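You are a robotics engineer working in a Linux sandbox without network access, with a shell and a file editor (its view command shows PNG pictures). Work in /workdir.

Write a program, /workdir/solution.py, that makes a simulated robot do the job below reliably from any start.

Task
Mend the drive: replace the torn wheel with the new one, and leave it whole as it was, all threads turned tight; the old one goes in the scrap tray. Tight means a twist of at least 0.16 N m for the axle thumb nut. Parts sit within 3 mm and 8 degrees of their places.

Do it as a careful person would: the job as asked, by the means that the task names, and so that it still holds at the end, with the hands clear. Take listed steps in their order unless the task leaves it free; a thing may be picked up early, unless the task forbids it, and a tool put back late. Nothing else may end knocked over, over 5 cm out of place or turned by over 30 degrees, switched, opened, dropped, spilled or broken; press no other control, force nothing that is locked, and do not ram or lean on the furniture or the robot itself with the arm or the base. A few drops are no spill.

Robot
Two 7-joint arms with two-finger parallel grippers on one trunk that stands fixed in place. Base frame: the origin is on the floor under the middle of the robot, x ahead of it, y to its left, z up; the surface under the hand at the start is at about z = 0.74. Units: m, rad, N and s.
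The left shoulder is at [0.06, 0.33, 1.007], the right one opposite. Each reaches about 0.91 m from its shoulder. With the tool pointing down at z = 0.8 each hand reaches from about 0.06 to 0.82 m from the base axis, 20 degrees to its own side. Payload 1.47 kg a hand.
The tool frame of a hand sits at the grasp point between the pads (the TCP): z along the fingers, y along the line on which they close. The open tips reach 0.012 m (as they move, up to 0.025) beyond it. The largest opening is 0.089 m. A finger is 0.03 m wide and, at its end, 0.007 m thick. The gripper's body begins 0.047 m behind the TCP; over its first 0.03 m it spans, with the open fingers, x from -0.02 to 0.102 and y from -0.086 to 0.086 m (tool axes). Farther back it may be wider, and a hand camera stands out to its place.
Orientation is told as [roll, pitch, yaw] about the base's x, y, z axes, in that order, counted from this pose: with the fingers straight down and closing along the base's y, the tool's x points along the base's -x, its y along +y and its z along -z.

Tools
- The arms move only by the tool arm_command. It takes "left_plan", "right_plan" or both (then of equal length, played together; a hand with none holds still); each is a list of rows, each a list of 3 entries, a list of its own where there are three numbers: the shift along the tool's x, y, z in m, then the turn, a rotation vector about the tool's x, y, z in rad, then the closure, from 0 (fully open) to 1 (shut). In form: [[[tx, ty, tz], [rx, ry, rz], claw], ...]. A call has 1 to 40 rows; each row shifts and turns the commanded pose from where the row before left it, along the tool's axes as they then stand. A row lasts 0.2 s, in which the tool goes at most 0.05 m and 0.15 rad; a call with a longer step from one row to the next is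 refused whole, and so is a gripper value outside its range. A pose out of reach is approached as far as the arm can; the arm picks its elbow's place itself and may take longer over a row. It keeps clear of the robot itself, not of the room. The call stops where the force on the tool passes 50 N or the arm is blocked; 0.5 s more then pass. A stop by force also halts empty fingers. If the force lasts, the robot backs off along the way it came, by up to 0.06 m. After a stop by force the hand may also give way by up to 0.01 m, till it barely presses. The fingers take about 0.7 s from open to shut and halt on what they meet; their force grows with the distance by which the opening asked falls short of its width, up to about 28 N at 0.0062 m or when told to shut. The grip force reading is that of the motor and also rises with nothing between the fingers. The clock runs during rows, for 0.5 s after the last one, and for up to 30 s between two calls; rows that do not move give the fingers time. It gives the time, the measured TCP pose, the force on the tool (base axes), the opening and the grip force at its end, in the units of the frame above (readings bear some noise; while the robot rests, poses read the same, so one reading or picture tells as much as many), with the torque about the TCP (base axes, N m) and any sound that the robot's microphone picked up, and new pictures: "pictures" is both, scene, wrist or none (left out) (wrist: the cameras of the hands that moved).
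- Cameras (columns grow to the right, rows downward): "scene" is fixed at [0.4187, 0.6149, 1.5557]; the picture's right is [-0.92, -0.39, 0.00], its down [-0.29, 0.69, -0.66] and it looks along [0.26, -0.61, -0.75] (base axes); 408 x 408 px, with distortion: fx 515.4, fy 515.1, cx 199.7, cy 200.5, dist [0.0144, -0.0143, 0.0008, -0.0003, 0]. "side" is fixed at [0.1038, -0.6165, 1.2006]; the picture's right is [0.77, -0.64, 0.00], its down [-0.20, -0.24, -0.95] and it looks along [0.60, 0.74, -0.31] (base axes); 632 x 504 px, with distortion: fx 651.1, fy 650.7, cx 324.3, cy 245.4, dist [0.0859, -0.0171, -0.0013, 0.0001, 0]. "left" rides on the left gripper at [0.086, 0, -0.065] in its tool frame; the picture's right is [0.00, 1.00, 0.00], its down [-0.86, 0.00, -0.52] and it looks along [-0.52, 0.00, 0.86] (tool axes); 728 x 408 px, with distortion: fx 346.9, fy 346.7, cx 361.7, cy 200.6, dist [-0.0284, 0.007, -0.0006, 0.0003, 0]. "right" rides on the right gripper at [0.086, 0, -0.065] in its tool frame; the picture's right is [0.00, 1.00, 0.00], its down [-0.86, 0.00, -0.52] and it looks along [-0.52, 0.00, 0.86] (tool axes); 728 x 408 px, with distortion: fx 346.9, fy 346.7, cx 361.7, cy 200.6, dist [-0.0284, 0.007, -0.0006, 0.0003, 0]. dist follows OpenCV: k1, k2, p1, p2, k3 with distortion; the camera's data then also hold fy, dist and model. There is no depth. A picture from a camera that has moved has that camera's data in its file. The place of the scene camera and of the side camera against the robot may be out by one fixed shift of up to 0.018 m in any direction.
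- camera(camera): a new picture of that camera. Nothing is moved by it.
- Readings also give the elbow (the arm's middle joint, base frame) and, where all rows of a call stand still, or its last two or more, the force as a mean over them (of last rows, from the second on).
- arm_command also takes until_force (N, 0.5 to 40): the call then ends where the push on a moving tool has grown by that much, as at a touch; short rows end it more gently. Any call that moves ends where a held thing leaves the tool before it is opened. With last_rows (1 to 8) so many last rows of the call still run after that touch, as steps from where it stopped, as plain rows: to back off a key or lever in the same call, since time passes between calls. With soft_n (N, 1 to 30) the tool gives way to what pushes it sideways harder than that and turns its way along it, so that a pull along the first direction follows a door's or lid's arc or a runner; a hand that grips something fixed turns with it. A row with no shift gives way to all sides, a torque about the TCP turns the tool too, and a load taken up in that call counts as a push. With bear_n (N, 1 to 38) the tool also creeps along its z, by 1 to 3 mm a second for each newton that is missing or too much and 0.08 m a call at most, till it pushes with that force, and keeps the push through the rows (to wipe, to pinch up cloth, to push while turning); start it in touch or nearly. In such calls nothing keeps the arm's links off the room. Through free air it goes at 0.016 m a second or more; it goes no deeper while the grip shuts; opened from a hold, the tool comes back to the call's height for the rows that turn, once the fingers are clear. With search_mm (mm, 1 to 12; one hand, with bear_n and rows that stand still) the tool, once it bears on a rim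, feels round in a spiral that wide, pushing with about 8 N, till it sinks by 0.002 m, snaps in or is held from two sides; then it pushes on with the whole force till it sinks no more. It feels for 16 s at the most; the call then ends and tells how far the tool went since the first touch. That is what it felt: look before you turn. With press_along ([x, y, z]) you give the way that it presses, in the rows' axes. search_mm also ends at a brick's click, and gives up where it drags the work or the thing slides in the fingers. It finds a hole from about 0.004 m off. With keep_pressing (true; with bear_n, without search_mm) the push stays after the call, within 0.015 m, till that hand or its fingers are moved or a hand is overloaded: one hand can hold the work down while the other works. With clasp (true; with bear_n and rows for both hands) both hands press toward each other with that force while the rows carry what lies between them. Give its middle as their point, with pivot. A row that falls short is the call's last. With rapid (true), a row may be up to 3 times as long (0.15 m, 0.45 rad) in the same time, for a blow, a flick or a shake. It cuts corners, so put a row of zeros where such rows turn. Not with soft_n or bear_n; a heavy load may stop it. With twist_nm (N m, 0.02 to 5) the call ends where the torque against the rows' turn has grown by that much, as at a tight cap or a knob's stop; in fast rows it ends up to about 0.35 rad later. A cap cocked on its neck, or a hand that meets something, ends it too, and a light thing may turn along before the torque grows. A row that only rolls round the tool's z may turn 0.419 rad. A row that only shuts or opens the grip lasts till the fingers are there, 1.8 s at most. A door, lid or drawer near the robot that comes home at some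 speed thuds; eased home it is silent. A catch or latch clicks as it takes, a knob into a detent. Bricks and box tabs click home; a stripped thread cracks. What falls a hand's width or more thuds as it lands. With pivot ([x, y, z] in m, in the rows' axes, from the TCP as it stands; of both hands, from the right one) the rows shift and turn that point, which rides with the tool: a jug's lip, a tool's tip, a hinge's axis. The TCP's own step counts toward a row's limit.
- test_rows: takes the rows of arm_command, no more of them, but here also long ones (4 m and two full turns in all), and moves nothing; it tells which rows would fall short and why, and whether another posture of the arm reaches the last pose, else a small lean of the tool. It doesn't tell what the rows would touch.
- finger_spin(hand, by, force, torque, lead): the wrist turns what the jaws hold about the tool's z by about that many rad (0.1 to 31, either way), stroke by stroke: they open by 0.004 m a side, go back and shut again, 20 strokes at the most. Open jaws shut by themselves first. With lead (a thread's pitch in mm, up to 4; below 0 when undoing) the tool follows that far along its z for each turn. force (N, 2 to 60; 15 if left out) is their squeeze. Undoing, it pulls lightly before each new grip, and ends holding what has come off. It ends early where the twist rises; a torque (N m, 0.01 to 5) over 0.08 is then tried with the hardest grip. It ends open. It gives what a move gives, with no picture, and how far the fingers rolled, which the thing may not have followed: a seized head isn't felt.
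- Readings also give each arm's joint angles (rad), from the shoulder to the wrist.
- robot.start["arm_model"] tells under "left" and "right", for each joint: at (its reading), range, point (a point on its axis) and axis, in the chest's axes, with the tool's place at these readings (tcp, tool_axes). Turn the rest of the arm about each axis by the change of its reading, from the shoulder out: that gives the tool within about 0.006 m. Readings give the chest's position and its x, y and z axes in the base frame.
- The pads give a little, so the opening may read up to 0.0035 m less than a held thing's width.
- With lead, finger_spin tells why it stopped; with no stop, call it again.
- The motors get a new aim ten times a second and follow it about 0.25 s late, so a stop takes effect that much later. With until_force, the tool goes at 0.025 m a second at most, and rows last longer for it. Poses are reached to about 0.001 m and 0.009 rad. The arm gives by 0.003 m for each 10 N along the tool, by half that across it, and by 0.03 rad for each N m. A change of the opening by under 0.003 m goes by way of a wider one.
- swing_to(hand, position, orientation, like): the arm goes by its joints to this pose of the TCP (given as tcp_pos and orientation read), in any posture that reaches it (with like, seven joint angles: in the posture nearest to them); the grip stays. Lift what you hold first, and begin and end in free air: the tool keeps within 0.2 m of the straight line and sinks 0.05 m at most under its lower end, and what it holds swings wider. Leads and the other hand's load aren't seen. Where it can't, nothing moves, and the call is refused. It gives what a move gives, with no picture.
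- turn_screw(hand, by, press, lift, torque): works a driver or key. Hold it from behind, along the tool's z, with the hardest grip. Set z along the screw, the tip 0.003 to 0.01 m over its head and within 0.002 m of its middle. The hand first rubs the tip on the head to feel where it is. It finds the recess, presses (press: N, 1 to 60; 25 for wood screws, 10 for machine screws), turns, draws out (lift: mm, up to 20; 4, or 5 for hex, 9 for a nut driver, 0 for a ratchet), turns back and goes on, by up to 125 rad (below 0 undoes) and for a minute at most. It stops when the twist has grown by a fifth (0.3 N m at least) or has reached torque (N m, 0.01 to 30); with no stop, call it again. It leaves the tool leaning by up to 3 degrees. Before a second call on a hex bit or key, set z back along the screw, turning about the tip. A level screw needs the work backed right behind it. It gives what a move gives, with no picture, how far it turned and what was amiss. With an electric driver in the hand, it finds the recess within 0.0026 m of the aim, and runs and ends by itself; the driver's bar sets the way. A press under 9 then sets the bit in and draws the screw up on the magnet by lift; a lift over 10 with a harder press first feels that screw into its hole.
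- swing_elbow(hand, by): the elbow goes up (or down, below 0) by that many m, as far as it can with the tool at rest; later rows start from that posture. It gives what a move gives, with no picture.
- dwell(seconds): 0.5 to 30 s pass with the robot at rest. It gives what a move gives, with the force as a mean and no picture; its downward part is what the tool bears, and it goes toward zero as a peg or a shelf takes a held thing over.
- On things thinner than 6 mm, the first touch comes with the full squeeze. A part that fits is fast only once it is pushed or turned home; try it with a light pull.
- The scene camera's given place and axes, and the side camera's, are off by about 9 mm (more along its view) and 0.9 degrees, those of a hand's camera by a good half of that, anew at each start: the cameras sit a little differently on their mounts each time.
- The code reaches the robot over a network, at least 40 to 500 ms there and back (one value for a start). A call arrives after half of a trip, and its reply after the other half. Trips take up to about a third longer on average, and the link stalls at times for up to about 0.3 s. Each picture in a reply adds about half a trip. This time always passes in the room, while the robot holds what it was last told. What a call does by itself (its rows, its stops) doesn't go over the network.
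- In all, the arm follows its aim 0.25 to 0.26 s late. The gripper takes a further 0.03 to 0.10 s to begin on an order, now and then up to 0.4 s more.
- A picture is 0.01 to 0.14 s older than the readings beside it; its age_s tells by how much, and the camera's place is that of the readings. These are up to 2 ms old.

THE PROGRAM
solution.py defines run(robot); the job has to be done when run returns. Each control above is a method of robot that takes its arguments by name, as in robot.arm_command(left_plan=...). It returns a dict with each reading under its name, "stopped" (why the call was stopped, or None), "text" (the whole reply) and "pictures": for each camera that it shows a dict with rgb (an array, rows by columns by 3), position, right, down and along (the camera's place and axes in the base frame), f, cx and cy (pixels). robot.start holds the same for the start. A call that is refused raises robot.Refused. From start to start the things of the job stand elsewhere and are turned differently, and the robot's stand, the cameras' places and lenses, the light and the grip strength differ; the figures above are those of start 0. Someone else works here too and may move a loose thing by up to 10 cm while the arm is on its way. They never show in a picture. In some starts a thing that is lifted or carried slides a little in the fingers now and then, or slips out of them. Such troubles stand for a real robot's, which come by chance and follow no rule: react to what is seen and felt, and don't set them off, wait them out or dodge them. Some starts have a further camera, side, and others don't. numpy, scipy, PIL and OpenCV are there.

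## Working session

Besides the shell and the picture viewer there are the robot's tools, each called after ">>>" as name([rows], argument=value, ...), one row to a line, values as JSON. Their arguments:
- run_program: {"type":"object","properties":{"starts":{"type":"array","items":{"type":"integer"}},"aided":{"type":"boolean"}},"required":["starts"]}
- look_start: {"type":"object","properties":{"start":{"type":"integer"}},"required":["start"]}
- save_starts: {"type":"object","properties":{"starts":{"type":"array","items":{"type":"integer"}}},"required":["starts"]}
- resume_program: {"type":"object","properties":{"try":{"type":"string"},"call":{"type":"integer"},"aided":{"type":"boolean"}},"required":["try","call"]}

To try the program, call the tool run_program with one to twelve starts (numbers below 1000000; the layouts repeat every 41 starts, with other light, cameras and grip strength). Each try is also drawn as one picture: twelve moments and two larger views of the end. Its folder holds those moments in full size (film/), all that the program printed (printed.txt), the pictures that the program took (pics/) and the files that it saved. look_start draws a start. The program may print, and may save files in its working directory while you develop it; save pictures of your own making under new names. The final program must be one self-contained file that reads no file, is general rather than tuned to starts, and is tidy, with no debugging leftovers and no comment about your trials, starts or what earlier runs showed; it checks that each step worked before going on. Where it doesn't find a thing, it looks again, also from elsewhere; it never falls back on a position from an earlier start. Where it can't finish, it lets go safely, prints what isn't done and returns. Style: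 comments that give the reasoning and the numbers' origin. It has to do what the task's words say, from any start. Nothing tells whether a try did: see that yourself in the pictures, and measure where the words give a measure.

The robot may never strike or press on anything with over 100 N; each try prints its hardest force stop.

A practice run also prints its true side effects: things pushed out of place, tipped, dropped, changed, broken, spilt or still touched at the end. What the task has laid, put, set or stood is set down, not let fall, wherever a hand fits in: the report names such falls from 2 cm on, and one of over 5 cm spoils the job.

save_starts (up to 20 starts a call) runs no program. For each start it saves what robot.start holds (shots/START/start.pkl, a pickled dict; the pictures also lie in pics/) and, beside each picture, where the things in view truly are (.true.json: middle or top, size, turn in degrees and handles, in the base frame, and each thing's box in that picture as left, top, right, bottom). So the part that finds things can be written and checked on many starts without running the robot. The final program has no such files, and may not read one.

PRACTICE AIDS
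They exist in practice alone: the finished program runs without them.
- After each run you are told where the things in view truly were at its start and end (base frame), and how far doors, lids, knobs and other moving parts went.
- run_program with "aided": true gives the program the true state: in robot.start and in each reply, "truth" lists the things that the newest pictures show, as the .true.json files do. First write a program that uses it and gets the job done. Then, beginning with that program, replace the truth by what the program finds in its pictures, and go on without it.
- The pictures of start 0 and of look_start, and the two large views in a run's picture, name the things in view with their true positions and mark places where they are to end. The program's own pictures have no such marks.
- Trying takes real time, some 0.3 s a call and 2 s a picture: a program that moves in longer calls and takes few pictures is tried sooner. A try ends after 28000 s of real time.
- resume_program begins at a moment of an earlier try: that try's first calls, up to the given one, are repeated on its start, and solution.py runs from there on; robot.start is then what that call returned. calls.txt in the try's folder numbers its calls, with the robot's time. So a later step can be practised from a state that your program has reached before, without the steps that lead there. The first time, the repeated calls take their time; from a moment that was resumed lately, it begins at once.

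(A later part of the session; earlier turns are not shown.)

View /workdir/tmp/m.png

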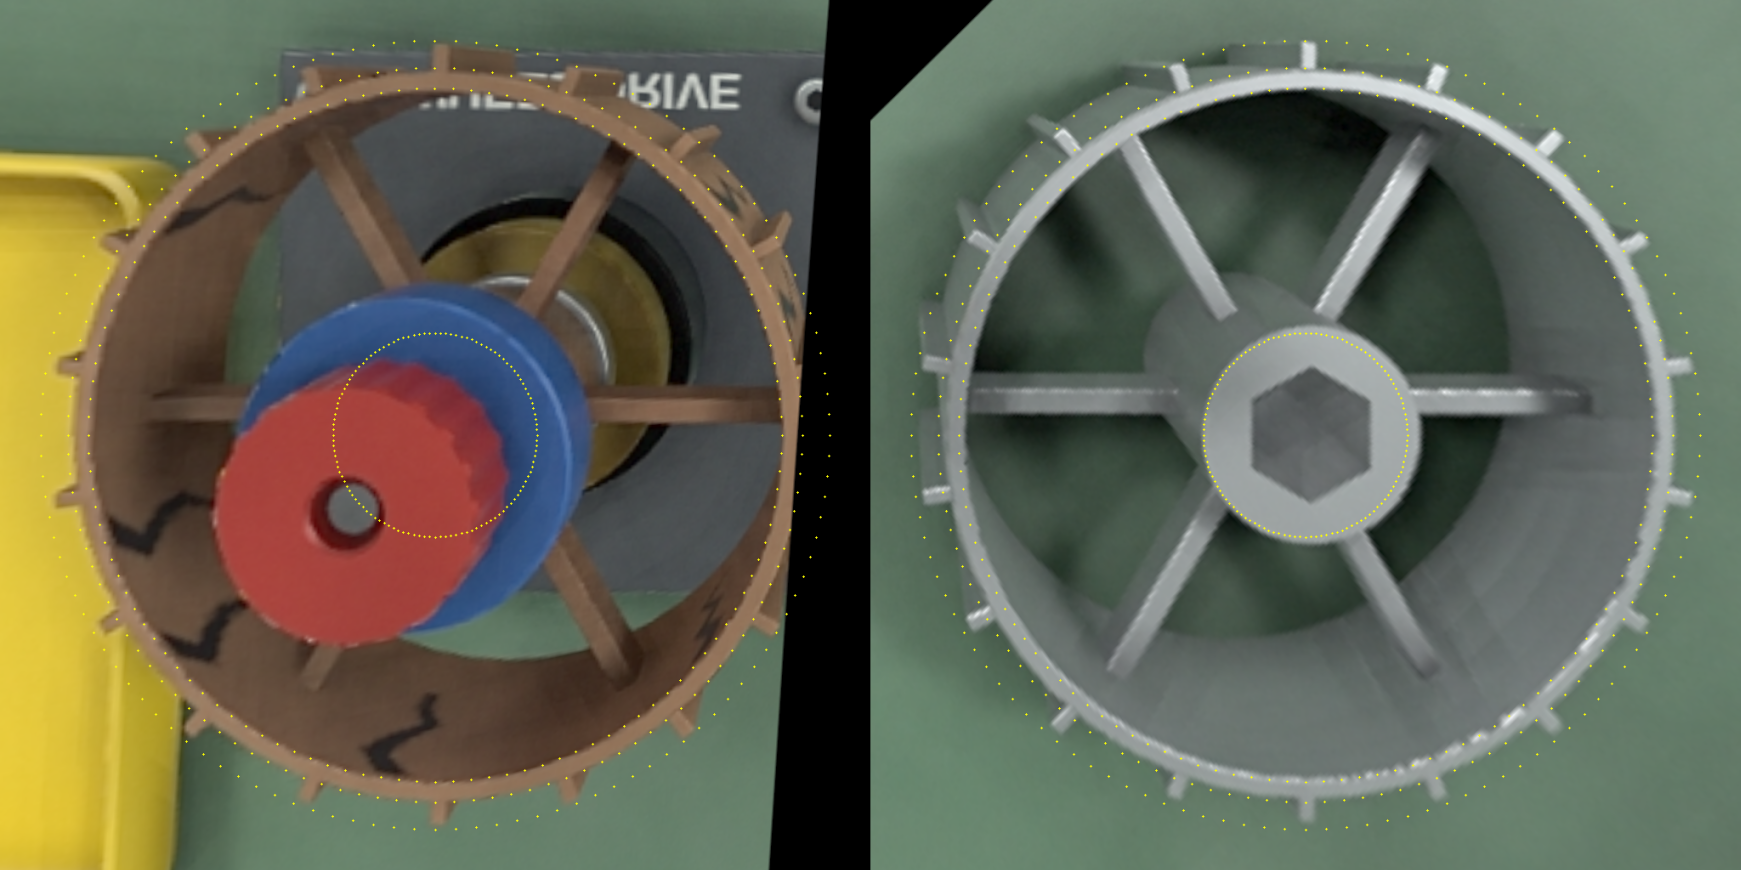

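```bash
cd /workdir && ls -la . dev && cat dev/head.py dev/p1_motion.py
```

```text
.:
total 48
drwxr-xr-x  8 agent agent  4096 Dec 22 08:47 .
drwxr-xr-x 22 root  root   4096 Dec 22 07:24 ..
drwxr-xr-x  2 agent agent  4096 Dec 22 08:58 dev
drwxr-xr-x  2 agent agent  4096 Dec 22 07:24 pics
drwxr-xr-x 24 agent agent  4096 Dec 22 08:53 runs
drwxr-xr-x 32 agent agent  4096 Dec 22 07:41 shots
-rw-r--r--  1 agent agent 10285 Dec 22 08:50 solution.py
drwxr-xr-x  3 agent agent  4096 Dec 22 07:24 start0
drwxr-xr-x  2 agent agent  4096 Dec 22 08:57 tmp

dev:
total 92
drwxr-xr-x 2 agent agent 4096 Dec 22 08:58 .
drwxr-xr-x 8 agent agent 4096 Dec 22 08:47 ..
-rw-r--r-- 1 agent agent  745 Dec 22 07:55 e1.py
-rw-r--r-- 1 agent agent 1175 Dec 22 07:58 e2.py
-rw-r--r-- 1 agent agent 2199 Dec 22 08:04 e3.py
-rw-r--r-- 1 agent agent 2399 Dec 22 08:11 e4.py
-rw-r--r-- 1 agent agent 1021 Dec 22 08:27 e5.py
-rw-r--r-- 1 agent agent 2717 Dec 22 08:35 e6.py
-rw-r--r-- 1 agent agent 1614 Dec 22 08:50 e7.py
-rw-r--r-- 1 agent agent  117 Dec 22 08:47 head.py
-rw-r--r-- 1 agent agent 2712 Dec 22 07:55 lib.py
-rw-r--r-- 1 agent agent 6772 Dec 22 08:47 p1_motion.py
-rw-r--r-- 1 agent agent 4832 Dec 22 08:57 p2_view.py
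-rw-r--r-- 1 agent agent 5548 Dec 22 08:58 p3_model.py
-rw-r--r-- 1 agent agent 1782 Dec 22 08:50 rec.py
-rw-r--r-- 1 agent agent 1737 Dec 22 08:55 t1.py
-rw-r--r-- 1 agent agent 2064 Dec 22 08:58 t2.py
-rw-r--r-- 1 agent agent 1074 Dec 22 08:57 t3.py
-rw-r--r-- 1 agent agent  851 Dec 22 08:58 t4.py
-rw-r--r-- 1 agent agent  987 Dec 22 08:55 util.py
import cv2
import numpy as np
from scipy.optimize import least_squares
from scipy.spatial.transform import Rotation

UP = np.array([0.0, 0.0, 1.0])
TOOL_DOWN = np.diag([-1.0, 1.0, -1.0])   # the tool's axes at orientation [0, 0, 0]

# The arm, from robot.start["arm_model"]: upper arm 0.298 m and forearm 0.351 m, of which 9 mm
# stay unused so that the elbow is never quite straight; the last axis stands 0.076 m out from
# the wrist, and the TCP lies 0.247 m along it.
WRIST_REACH, WRIST_OFFSET, WRIST_TO_TCP = 0.640, 0.076, 0.247
# The last joint ends where the camera points back at the shoulder. "Twist" is the hand's turn
# from there; 0.35 rad at both ends allows for the joint's dead zone and the elbow's swing.
TWIST_MIN, TWIST_MAX = 0.35, 2 * np.pi - 0.35
OPENING_MAX = 0.089


class Trouble(Exception):
    """A step did not work and cannot be mended where it was noticed."""


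class Slipped(Trouble):
    """The held part is no longer between the fingers."""


def vec(xy, z):
    return np.array([xy[0], xy[1], z], float)


def wrap(angle, period=2 * np.pi):
    return (angle + period / 2) % period - period / 2


def turn(rotvec):
    return Rotation.from_rotvec(rotvec).as_matrix()


def lean_of(axis):
    """The shortest rotation vector that takes the vertical to this axis."""
    side = np.cross(UP, axis)
    return side * np.arctan2(np.linalg.norm(side), axis[2]) / max(np.linalg.norm(side), 1e-9)


def tip_length(opening):
    """How far the fingertips reach beyond the TCP; they swing on arcs (felt on the table)."""
    return np.interp(opening, [0.0, 0.03, 0.046, 0.055, 0.07, 0.089],
                     [0.025, 0.025, 0.0236, 0.0221, 0.0189, 0.0126])


class Pose:
    """A place, a turn about the vertical and a lean (a level rotation vector) after that turn."""

    def __init__(self, p, yaw=0.0, lean=(0.0, 0.0, 0.0)):
        self.p, self.yaw, self.lean = np.array(p, float), float(yaw), np.array(lean, float)
        self.R = turn(self.lean) @ turn(UP * self.yaw)

    @staticmethod
    def of(p, R):
        lean = lean_of(R[:, 2])
        flat = turn(-lean) @ R
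        return Pose(p, np.arctan2(flat[1, 0], flat[0, 0]), lean)

    def __matmul__(self, other):
        return Pose.of(self.p + self.R @ other.p, self.R @ other.R)

    def inverse(self):
        return Pose.of(-self.R.T @ self.p, self.R.T)

    def place(self, points):
        return points @ self.R.T + self.p

    def moved(self, shift):
        return Pose(self.p + shift, self.yaw, self.lean)

    def at_height(self, z):
        return Pose(vec(self.p, z), self.yaw, self.lean)

    @property
    def tilt(self):
        return float(np.linalg.norm(self.lean))


class Hand:
    """One arm. Its poses have z up along the tool's back, so that Pose(p) points straight down."""

    def __init__(self, robot, side):
        self.robot, self.side = robot, side
        self.sign = 1.0 if side == "left" else -1.0
        start = robot.start
        self.shoulder = (np.array(start["chest position"]) + np.array(start["chest axes"]).T
                         @ np.array(start["arm_model"][side]["point"][0]))
        self.reply = start
        self.closure = 0.0 if self.opening > 0.085 else 1.0
        self.mount = np.zeros(6)   # the camera's shift and turn on its mount, in its own axes

    def read(self, name):
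        return self.reply[f"{self.side}_{name}"]

    @property
    def opening(self):
        return self.read("gripper_width")

    @property
    def pose(self):
        return Pose.of(self.read("tcp_pos"),
                       Rotation.from_euler("xyz", self.read("orientation")).as_matrix())

    def bearing(self, p):
        return np.arctan2(p[1] - self.shoulder[1], p[0] - self.shoulder[0])

    def twist_of(self, pose):
        return (self.sign * (pose.yaw - self.bearing(pose.p))) % (2 * np.pi)

    def posed(self, p, twist, outward=0.0):
        """The pose at p with this twist, the fingers leaning about their closing line."""
        yaw = self.bearing(p) + self.sign * twist
        return Pose(p, yaw, outward * np.array([np.sin(yaw), -np.cos(yaw), 0.0]))

    def spare_reach(self, pose):
        axis = pose.R[:, 2]
        flange = pose.p + WRIST_TO_TCP * axis - self.shoulder
        along = flange @ axis
        across = np.linalg.norm(flange - along * axis)
        return WRIST_REACH - np.hypot(along, across - WRIST_OFFSET)

    def reaches(self, pose):
        return self.spare_reach(pose) >= 0 and TWIST_MIN <= self.twist_of(pose) <= TWIST_MAX

    def command(self, rows, **options):
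        """Plays rows in calls of 40; returns why they were stopped, or None."""
        for first in range(0, len(rows), 40):
            self.reply = self.robot.arm_command(**{f"{self.side}_plan": rows[first:first + 40]},
                                                **options)
            if self.reply["stopped"]:
                break
        return self.reply["stopped"]

    def rows_through(self, goals, step):
        """Rows from the measured pose through the goals, never across the last joint's end."""
        last = self.pose
        # Near that end only the joint's reading tells on which side of it the hand is.
        joint = self.read("joint angles")[6] + np.pi
        twist = joint + wrap(self.twist_of(last) - joint)
        rows = []
        for goal in goals:
            origin, goal_twist = last, self.twist_of(goal)
            if not TWIST_MIN / 2 < goal_twist < 2 * np.pi - TWIST_MIN / 2:
                goal_twist = twist + wrap(goal_twist - twist)
            swing = (abs(goal_twist - twist) + np.linalg.norm(goal.lean - origin.lean)
                     + 1.5 * abs(wrap(self.bearing(goal.p) - self.bearing(origin.p))))
            count = int(np.ceil(max(np.linalg.norm(goal.p - origin.p) / step, swing / 0.14, 1)))
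            for s in np.arange(1, count + 1) / count:
                p = origin.p + s * (goal.p - origin.p)
                nxt = Pose(p, self.bearing(p) + self.sign * (twist + s * (goal_twist - twist)),
                           origin.lean + s * (goal.lean - origin.lean))
                axes = last.R @ TOOL_DOWN
                rotvec = Rotation.from_matrix(axes.T @ nxt.R @ TOOL_DOWN).as_rotvec()
                rows.append([(axes.T @ (nxt.p - last.p)).tolist(), rotvec.tolist(), self.closure])
                last = nxt
            twist = goal_twist
        return rows

    def move(self, *goals, step=0.035, **options):
        return self.command(self.rows_through(goals, step), **options)

    def still_rows(self, count):
        return [[[0.0, 0.0, 0.0], [0.0, 0.0, 0.0], self.closure]] * count

    def set_opening(self, opening):
        """Sets the opening that the next rows ask for."""
        self.closure = float(np.clip(1 - opening / OPENING_MAX, 0, 1))

    def work_fingers(self, opening):
        self.set_opening(opening)
        self.command(self.still_rows(2))
```

```bash
cd /workdir && cat dev/p2_view.py dev/p3_model.py
```

```text
def ramp(value, low, high):
    return np.clip((value - low) / (high - low), 0, 1)


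def sample(image, pixels):
    """The image's values at an array of (column, row) places; 0 outside the picture."""
    flat = pixels.reshape(-1, 2).astype(np.float32)
    rows = np.resize(flat, (len(flat) // 1024 + 1, 1024, 2))   # remap takes short rows only
    values = cv2.remap(image, rows, None, cv2.INTER_LINEAR).reshape(-1, *image.shape[2:])
    return values[:len(flat)].reshape(*pixels.shape[:-1], *image.shape[2:])


def colour_maps(rgb):
    """How much each pixel looks like each paint (0 to 1), and the picture with its cast removed.

    The green mat fills most of every picture, so it serves as the reference: the channels are
    scaled till it has its usual colour. Hues (degrees) are then about 3 for the nut, 20 for
    the torn wheel, 48 for the tray, 130 for the mat and 220 for the disc."""
    def hsv(image):
        return cv2.split(cv2.cvtColor(cv2.GaussianBlur(image, (0, 0), 0.8) / 255, cv2.COLOR_RGB2HSV))

    def hue_near(middle, sure, limit):
        return 1 - ramp(np.abs(wrap(hue - middle, 360)), sure, limit)

    hue, sat, value = hsv(rgb)
    mat = (hue > 80) & (hue < 170) & (sat > 0.14) & (value > 0.15)
    if mat.mean() > 0.03:
        rgb = rgb * (np.float32([76, 102, 80]) / np.median(rgb[mat], axis=0))
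        hue, sat, value = hsv(rgb)
    lit = ramp(value, 0.05, 0.10)
    maps = {"green": hue_near(132, 32, 45) * ramp(sat, 0.11, 0.18) * lit,
            "red": hue_near(0, 9, 14) * ramp(sat, 0.35, 0.50) * lit,
            "brown": hue_near(23, 11, 16) * ramp(sat, 0.22, 0.35) * lit,
            "yellow": hue_near(48, 9, 14) * ramp(sat, 0.50, 0.65) * ramp(value, 0.2, 0.3),
            "blue": hue_near(222, 18, 28) * ramp(sat, 0.35, 0.50) * lit,
            "grey": (1 - ramp(sat, 0.13, 0.20)) * ramp(value, 0.12, 0.18)}
    return maps, rgb


class View:
    """One picture with its camera; a hand's camera is corrected by that hand's mount."""

    def __init__(self, picture, hand=None):
        self.colour, self.rgb = colour_maps(picture["rgb"].astype(np.float32))
        self.size = np.array(self.rgb.shape[1::-1])
        self.given_place = np.array(picture["position"], float)
        axes = np.array([picture["right"], picture["down"], picture["along"]], float).T
        self.given_axes = Rotation.from_matrix(axes).as_matrix()
        self.focal = np.array([picture["f"], picture.get("fy", picture["f"])])
        self.centre = np.array([picture["cx"], picture["cy"]])
        self.dist = np.array(picture.get("dist", np.zeros(5)), float)
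        self.hand = hand
        self.hand_pose, self.opening = (hand.pose, hand.opening) if hand else (None, None)
        self.set_mount(hand.mount if hand else np.zeros(6))

    def set_mount(self, mount):
        self.eye = self.given_place + self.given_axes @ mount[:3]
        self.axes = self.given_axes @ turn(mount[3:])

    def project(self, points):
        q = (points - self.eye) @ self.axes
        depth = np.maximum(q[..., 2], 1e-3)
        # Far outside the picture the lens formula folds back, so such points are held there.
        x, y = np.clip(q[..., 0] / depth, -1.6, 1.6), np.clip(q[..., 1] / depth, -1.6, 1.6)
        k1, k2, p1, p2, k3 = self.dist
        r2 = x * x + y * y
        radial = 1 + r2 * (k1 + r2 * (k2 + r2 * k3))
        u = x * radial + 2 * p1 * x * y + p2 * (r2 + 2 * x * x)
        v = y * radial + p1 * (r2 + 2 * y * y) + 2 * p2 * x * y
        return np.stack([u, v], -1) * self.focal + self.centre

    def paint(self, colour, points):
        return sample(self.colour[colour], self.project(points))

    def sees(self, points):
        """Which points lie in the picture and not behind this hand's fingers."""
        pixels = self.project(points)
        seen = np.all((pixels > 3) & (pixels < self.size - 4), axis=-1)
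        if self.hand:
            into_hand = self.hand_pose.inverse()
            eye = into_hand.place(self.eye)
            ray = into_hand.place(points) - eye
            ray[np.abs(ray) < 1e-9] = 1e-9
            for low, high in finger_boxes(self.opening):
                a, b = (low - eye) / ray, (high - eye) / ray
                enter, leave = np.minimum(a, b).max(-1), np.maximum(a, b).min(-1)
                seen &= (enter > leave) | (enter > 0.99) | (leave < 0)
        return seen


def finger_boxes(opening):
    """Two boxes round each finger, in the hand's axes: the 7 mm blade and the thicker root."""
    tip, inner = -tip_length(opening), opening / 2
    boxes = []
    for thickness, z in ((0.008, tip - 0.001), (0.022, tip + 0.017)):
        boxes.append((np.array([-0.016, inner, z]), np.array([0.016, inner + thickness, 0.06])))
        boxes.append((np.array([-0.016, -inner - thickness, z]), np.array([0.016, -inner, 0.06])))
    return boxes


def circle(radius, z, count=72, phase=0.0):
    """Points on a level circle, with the unit vectors outward from and along it."""
    angle = phase + np.arange(count) * 2 * np.pi / count
    out = np.c_[np.cos(angle), np.sin(angle), np.zeros(count)]
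    return radius * out + z * UP, out, np.cross(UP, out)


class Marks:
    """Spots on a part's outline, in its own axes, at which a picture shows an edge.

    Each has the direction of its edge and a direction across it that points off the part. A
    mark with a half width is the middle of a narrow face, and both edges of that face count."""

    def __init__(self, points, along, across, half=0.0):
        self.points, self.along, self.across = points, along, across
        self.half = np.broadcast_to(half, len(points))

    def __getitem__(self, which):
        return Marks(self.points[which], self.along[which], self.across[which], self.half[which])

    def __add__(self, other):
        return Marks(*(np.concatenate([getattr(self, name), getattr(other, name)])
                       for name in ("points", "along", "across", "half")))


def radii_along(points, eye, low, high):
    """How near to and far from the z axis the sight lines pass between two heights.

    Lines that do not pass between these heights get no range (near > far)."""
    ray = eye - points
    rise = np.where(np.abs(ray[:, 2]) < 1e-9, 1e-9, ray[:, 2])
    a, b = np.sort(np.clip((np.array([[low], [high]]) - points[:, 2]) / rise, 0, 1), axis=0)
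    closest = -np.sum(points[:, :2] * ray[:, :2], 1) / np.maximum(np.sum(ray[:, :2] ** 2, 1), 1e-12)
    near, first, last = (np.linalg.norm(points[:, :2] + s[:, None] * ray[:, :2], axis=1)
                         for s in (np.clip(closest, a, b), a, b))
    passes = b - a > 1e-3
    return np.where(passes, near, np.inf), np.where(passes, np.maximum(first, last), 0.0)


class Puck:
    """The nut or the disc: a short cylinder of one colour. Its origin is the middle of its foot."""

    def __init__(self, name, colour, radius, height, waist):
        self.name, self.colour, self.radius, self.height = name, colour, radius, height
        self.waist = waist   # where the full width begins
        self.grip_width = 2 * radius

    def marks(self, eye):
        """The outline as seen from the eye: the upper face's far edge, the foot's near edge."""
        top, out, along = circle(self.radius, self.height, 48)
        facing = out @ eye > self.radius
        points = np.where(facing[:, None], top - (self.height - self.waist) * UP, top)
        return Marks(points, along, out)

    def hides(self, points, eye):
        near, _ = radii_along(points, eye, self.waist, self.height)
        return near < self.radius + 0.001

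NUT = Puck("nut", "red", 0.016, 0.016, 0.004)
DISC = Puck("disc", "blue", 0.023, 0.012, 0.0)


def visible_marks(view, part, pose, others=()):
    """The part's marks that neither the fingers nor the other (part, pose) pairs hide."""
    marks = part.marks(pose.inverse().place(view.eye))
    points = pose.place(marks.points)
    seen = view.sees(points)
    for other, where in others:
        back = where.inverse()
        seen &= ~other.hides(back.place(points), back.place(view.eye))
    return marks[seen]


def edge_geometry(view, pose, marks):
    """The marks' pixels, their unit normals off the part, and their half widths in pixels."""
    step = 1e-4
    pixels = view.project(pose.place(marks.points))
    along = view.project(pose.place(marks.points + step * marks.along)) - pixels
    across = (view.project(pose.place(marks.points + step * marks.across)) - pixels) / step
    normals = np.c_[along[:, 1], -along[:, 0]] / np.maximum(np.hypot(*along.T), 1e-9)[:, None]
    scale = np.sum(normals * across, 1)
    return pixels, normals * np.where(scale < 0, -1, 1)[:, None], marks.half * np.abs(scale)


def find_edges(view, part, pose, marks, reach):
    """Looks across each mark, `reach` pixels each way, for the edge that belongs to it.

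    Returns the edges' pixels, the normals and how clear each edge is (0 to 1)."""
    pixels, normals, half = edge_geometry(view, pose, marks)
    shifts = np.arange(-reach, reach + 0.01, 0.5)
    along = np.c_[-normals[:, 1], normals[:, 0]][:, None]

    def profile(image, offset):
        spots = pixels[:, None] + (shifts + np.reshape(offset, (-1, 1)))[..., None] * normals[:, None]
        return sum(sample(image, spots + k * along) for k in (-1.5, 0, 1.5)) / 3

    def slope(offset):
        return np.linalg.norm(profile(view.rgb, offset + 1) - profile(view.rgb, offset - 1), axis=-1)

    strength = np.sqrt(slope(half) * slope(-half))
    paint = view.colour[part.colour]
    if isinstance(part, Puck):
        belongs = profile(paint, -3.0) * (1 - profile(paint, 3.0))
    else:
        belongs = 0.3 + 0.7 * profile(paint, np.where(half > 0, 0.0, -2.0))
    peak = np.zeros(strength.shape, bool)
    peak[:, 1:-1] = (strength[:, 1:-1] >= strength[:, :-2]) & (strength[:, 1:-1] > strength[:, 2:])
    # Grain makes slopes of about 4 grey levels, a real edge 15 and more.
    clear = peak * belongs * ramp(strength, 4, 16)
    best = np.argmax(clear * np.sqrt(strength) * np.exp(-0.5 * (shifts / reach) ** 2), axis=1)
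    rows, best = np.arange(len(pixels)), np.clip(best, 1, len(shifts) - 2)
    before, at, after = (strength[rows, best + k] for k in (-1, 0, 1))
    fine = np.clip(0.25 * (after - before) / np.maximum(2 * at - before - after, 1e-6), -0.25, 0.25)
    return pixels + (shifts[best] + fine)[:, None] * normals, normals, clear[rows, best]
```

```bash
cd /workdir && cat dev/rec.py dev/e7.py dev/util.py dev/t2.py dev/t3.py dev/t4.py; ls runs runs/011_start0
```

```text
import pickle as _pickle
class Recorder:
    """dev only: logs calls, saves pictures with readings and truth"""
    def __init__(s, robot):
        s._r = robot; s.start = robot.start; s.Refused = robot.Refused; s.n = 0; s.log = open('calls_log.txt','w'); s.tag=''
        s.prev={}; s._save(robot.start, 'start')
    def _save(s, r, name):
        if 'left_tcp_pos' in r: s.prev = {k:v for k,v in r.items() if k!='pictures'}
        if r.get('pictures'):
            d = dict(s.prev); d.update(r); d['tag']=s.tag; d['pictures'] = {c: dict(p, rgb=cv2.imencode('.png', p['rgb'])[1]) for c,p in r['pictures'].items()}
            _pickle.dump(d, open('v%03d.pkl' % s.n, 'wb'))
    def __getattr__(s, name):
        f = getattr(s._r, name)
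        def call(**kw):
            s.n += 1
            r = f(**kw)
            s._save(r, name)
            side = kw.get('hand') or ('left' if 'left_plan' in kw or kw.get('camera')=='left' else 'right')
            opts = {k:(len(v) if k.endswith('plan') else v) for k,v in kw.items()}
            extra = {k:v for k,v in r.items() if k not in ('text','pictures','truth','stopped','time_s') and not k.startswith(('left','right','chest'))}
            print(s.n, r.get('time_s'), s.tag, name, opts, r.get(side+'_tcp_pos'), r.get(side+'_orientation'), 'F', r.get(side+'_wrist_force'), 'Tz', (r.get(side+'_torque') or [0,0,0])[2], 'w', r.get(side+'_gripper_width'), 'j7', (r.get(side+'_joint angles') or [0])[-1], extra or '', '|', r.get('stopped') or '', file=s.log, flush=True)
            if name=='camera' and r.get('truth'):
                print('      truth', [(t['name'][:9],t['centre'],t['yaw'],t['tilt']) for t in r['truth'] if 'centre' in t and t['name']!='leaflet'], file=s.log, flush=True)
            return r
        return call
def run(robot):
    robot = Recorder(robot)
    T = {t['name']: t for t in robot.start['truth']}
    A = np.array(T['axle thumb nut']['centre']); W = np.array(T['new wheel']['centre']); S=np.array(T['scrap']['top'])
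    hands = [Hand(robot,'left'), Hand(robot,'right')]
    hands.sort(key=lambda h: np.linalg.norm((A-h.shoulder)[:2]))
    home = lambda h: h.posed(np.array([0.36, h.sign*0.36, 1.04]), 0.5)
    def pic(h, tag):
        robot.tag=tag; robot.camera(camera=h.side); robot.tag=''
    def view(h, target, offset, twist):
        for tw in (twist, 0.4+twist/6, 0.4):
            for out in np.arange(0,0.55,0.05):
                P = h.posed(target, tw, out)
                P = P.moved(-P.R @ np.array(offset))
                if h.spare_reach(P)>0 and h.twist_of(P)>0.25: return P
    for h in hands[::-1]:
        h.move(home(h)); pic(h,'home')
    for h in hands:
        for off,tw in [((0,0,-0.085),0.6),((0.03,0.055,-0.10),1.3),((-0.03,-0.05,-0.07),2.2),((0,0,-0.05),3.3),((0.01,0,-0.15),1.7)]:
            P = view(h, A, off, tw)
            if P is None: print('no view'); continue
            h.move(P); print(h.side, np.round(h.pose.p-P.p,4), round(P.tilt,2), round(h.twist_of(P),2), h.read('joint angles')[6]+np.pi); pic(h,'cal')
        tgt = W+[0,0,0.017] if h.side=='right' else S
        P = view(h, tgt, (0,0,-0.075 if h.side=='right' else -0.16), 0.6)
        if P is not None:
            h.move(P.at_height(0.93), P); print(h.side, np.round(h.pose.p-P.p,4), round(P.tilt,2)); pic(h,'wheel' if h.side=='right' else 'tray')
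            h.move(P.at_height(0.93))
        h.move(home(h))
import pickle, glob, cv2, numpy as np
def load(path):
    d = pickle.load(open(path,'rb'))
    for c,p in d['pictures'].items():
        if p['rgb'].ndim < 3: p['rgb'] = cv2.imdecode(p['rgb'], cv2.IMREAD_UNCHANGED)
    d['T'] = {t['name']: t for t in d.get('truth',[])}
    d['path'] = path
    return d
def views(run, tag=None):
    L = [load(f) for f in sorted(glob.glob(f'/workdir/runs/{run}/v*.pkl'))]
    return [d for d in L if tag is None or d['tag']==tag]
def mosaic(ims, cols, out='/workdir/tmp/m.png', scale=1.0):
    h=max(i.shape[0] for i in ims); w=max(i.shape[1] for i in ims)
    ims=[np.pad(i if i.ndim==3 else np.dstack([i]*3),((0,h-i.shape[0]),(0,w-i.shape[1]),(0,0))) for i in ims]
    while len(ims)%cols: ims.append(np.zeros_like(ims[0]))
    M=np.vstack([np.hstack(ims[r:r+cols]) for r in range(0,len(ims),cols)])
    if scale!=1: M=cv2.resize(M,None,fx=scale,fy=scale,interpolation=cv2.INTER_AREA if scale<1 else cv2.INTER_CUBIC)
    cv2.imwrite(out, M[:,:,::-1])
import sys; sys.path.insert(0,'/workdir/dev')
from util import *
exec(''.join(open(f'/workdir/dev/{n}.py').read() for n in ['head','p1_motion','p2_view','p3_model']))
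np.set_printoptions(precision=2,suppress=True,linewidth=200)
class FakeRobot:
    def __init__(s,d): s.start=d
START=load('/workdir/shots/0/start.pkl')
def mkview(d, mount=None):
    c=list(d['pictures'])[0]; h=Hand(FakeRobot(START),c); h.reply=d
    if mount is not None: h.mount=mount
    return View(d['pictures'][c],h)
def calib(V, A, free_dims=False):
    x=np.zeros(6+2+5)
    for reach in (16,8,4,2.5):
        obs=[]
        for v in V:
            v.set_mount(x[:6])
            a=A[:2]+x[6:8]
            st=[(DISC,Pose(vec(a,.826))),(NUT,Pose(vec(a,.838)))]
            for i,(part,pose) in enumerate(st):
                m=visible_marks(v,part,pose,st[i+1:])
                obs.append((v,i,m,*find_edges(v,part,pose,m,reach)))
        def res(x):
            out=[]
            for v,i,m,px,n,w in obs:
                v.set_mount(x[:6]); P=m.points+vec(A[:2]+x[6:8],(.826,.838)[i])+m.across*x[8+i]
                P=P+UP*(np.where(m.points[:,2]>0.006,x[12]*(i==0),x[10+i]))[:,None]
                out.append(np.sum((v.project(P)-px)*n,1)*np.sqrt(w))
            out.append(x[:3]/0.005*0.3); out.append(x[3:6]/0.01*0.3); out.append(x[8:]/(0.01 if free_dims else 1e-6))
            return np.concatenate(out)
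        r=least_squares(res,x,loss='cauchy',f_scale=reach/5,x_scale=1e-3); x=r.x
    return x,r.fun,obs
if __name__=='__main__':
  M={}
  for r in ['010_start11']+['011_start%d'%i for i in [0,1,6,9,14,17,20]]:
    D=views(r,'cal'); A=np.array(D[0]['T']['axle thumb nut']['centre'])
    for side in ('left','right'):
        V=[mkview(d) for d in D if side in d['pictures']]
        x,f,obs=calib(V,A,True); M[r,side]=x[:6]
        print(r,side,'mount mm',x[:3]*1e3,'deg',np.degrees(x[3:6]),'axle err',x[6:8]*1e3,'dims',x[8:]*1e3,'mad %.2f'%np.median(np.abs(f)), 'clear %.2f'%np.mean(np.concatenate([o[5] for o in obs])))
  pickle.dump(M,open('/workdir/tmp/mounts.pkl','wb'))
from t2 import *
def draw(v, sets, centre, half=70, k=4):
    c=v.project(np.array(centre)); x0,y0=int(c[0])-half,int(c[1])-half
    im=np.clip(255*(v.rgb/255)**0.8,0,255).astype(np.uint8)
    im=cv2.warpAffine(im,np.float32([[k,0,-x0*k],[0,k,-y0*k]]),(2*half*k,2*half*k),flags=cv2.INTER_CUBIC)
    for P,col in sets:
        for p in P:
            q=(p-[x0,y0])*k; cv2.circle(im,(int(q[0]*8),int(q[1]*8)),10,col,-1,cv2.LINE_AA,3)
    return im
if __name__=='__main__':
  ims=[]
  for r,side in [('011_start0','left'),('011_start6','left'),('010_start11','left')]:
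    D=views(r,'cal'); A=np.array(D[0]['T']['axle thumb nut']['centre'])
    V=[mkview(d) for d in D if side in d['pictures']]
    x,f,obs=calib(V,A,False)
    print(x*1e3)
    for v in [V[0],V[2],V[3]]:
        v.set_mount(x[:6]); sets=[]
        for o in obs:
            if o[0] is v:
                sets.append((v.project(o[2].points+vec(A[:2]+x[6:8],(.826,.838)[o[1]])),(0,255,0)))
                sets.append((o[3][o[5]>0.3],(255,255,0)))
        ims.append(draw(v,sets,A-UP*0.006,66))
  mosaic(ims,3)
from t2 import *
M=pickle.load(open('/workdir/tmp/mounts.pkl','rb'))
def ortho(v,c,z,yaw,half=0.064,res=0.000125):
    g=np.arange(-half,half,res); X,Y=np.meshgrid(g,g)
    P=Pose(vec(c,z),yaw).place(np.stack([X,Y,0*X],-1))
    im=np.clip(sample(v.rgb,v.project(P)),0,255); im=(255*(im/255)**0.7).astype(np.uint8)
    return im
d=views('011_start0','cal')[2]; v=mkview(d,M['011_start0','left']); c=d['T']['torn wheel']['centre']
a=ortho(v,c,0.826,np.radians(-90))
d=views('010_start11','wheel')[0]; v=mkview(d,M['010_start11','right']); t=d['T']['new wheel']
b=ortho(v,t['centre'],0.774,np.radians(t['yaw']))
for im in (a,b):
    for r in (0.015,0.051,0.054,0.058):
        for an in np.arange(0,360,3): cv2.circle(im,(int(512+r/0.000125*np.cos(np.radians(an))),int(512+r/0.000125*np.sin(np.radians(an)))),1,(255,255,0),-1)
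mosaic([a,b],2,scale=0.85)
runs:
003_start0
004_start0
005_start0
006_start0
007_start0
008_start0
009_start0
009_start1
009_start11
009_start14
009_start17
009_start20
009_start6
009_start9
010_start11
011_start0
011_start1
011_start14
011_start17
011_start20
011_start6
011_start9

runs/011_start0:
calls.txt
calls_log.txt
film
film.png
pics
printed.txt
solution.py
v000.pkl
v002.pkl
v004.pkl
v006.pkl
v008.pkl
v010.pkl
v012.pkl
v014.pkl
v016.pkl
v020.pkl
v022.pkl
v024.pkl
v026.pkl
v028.pkl
v030.pkl
```

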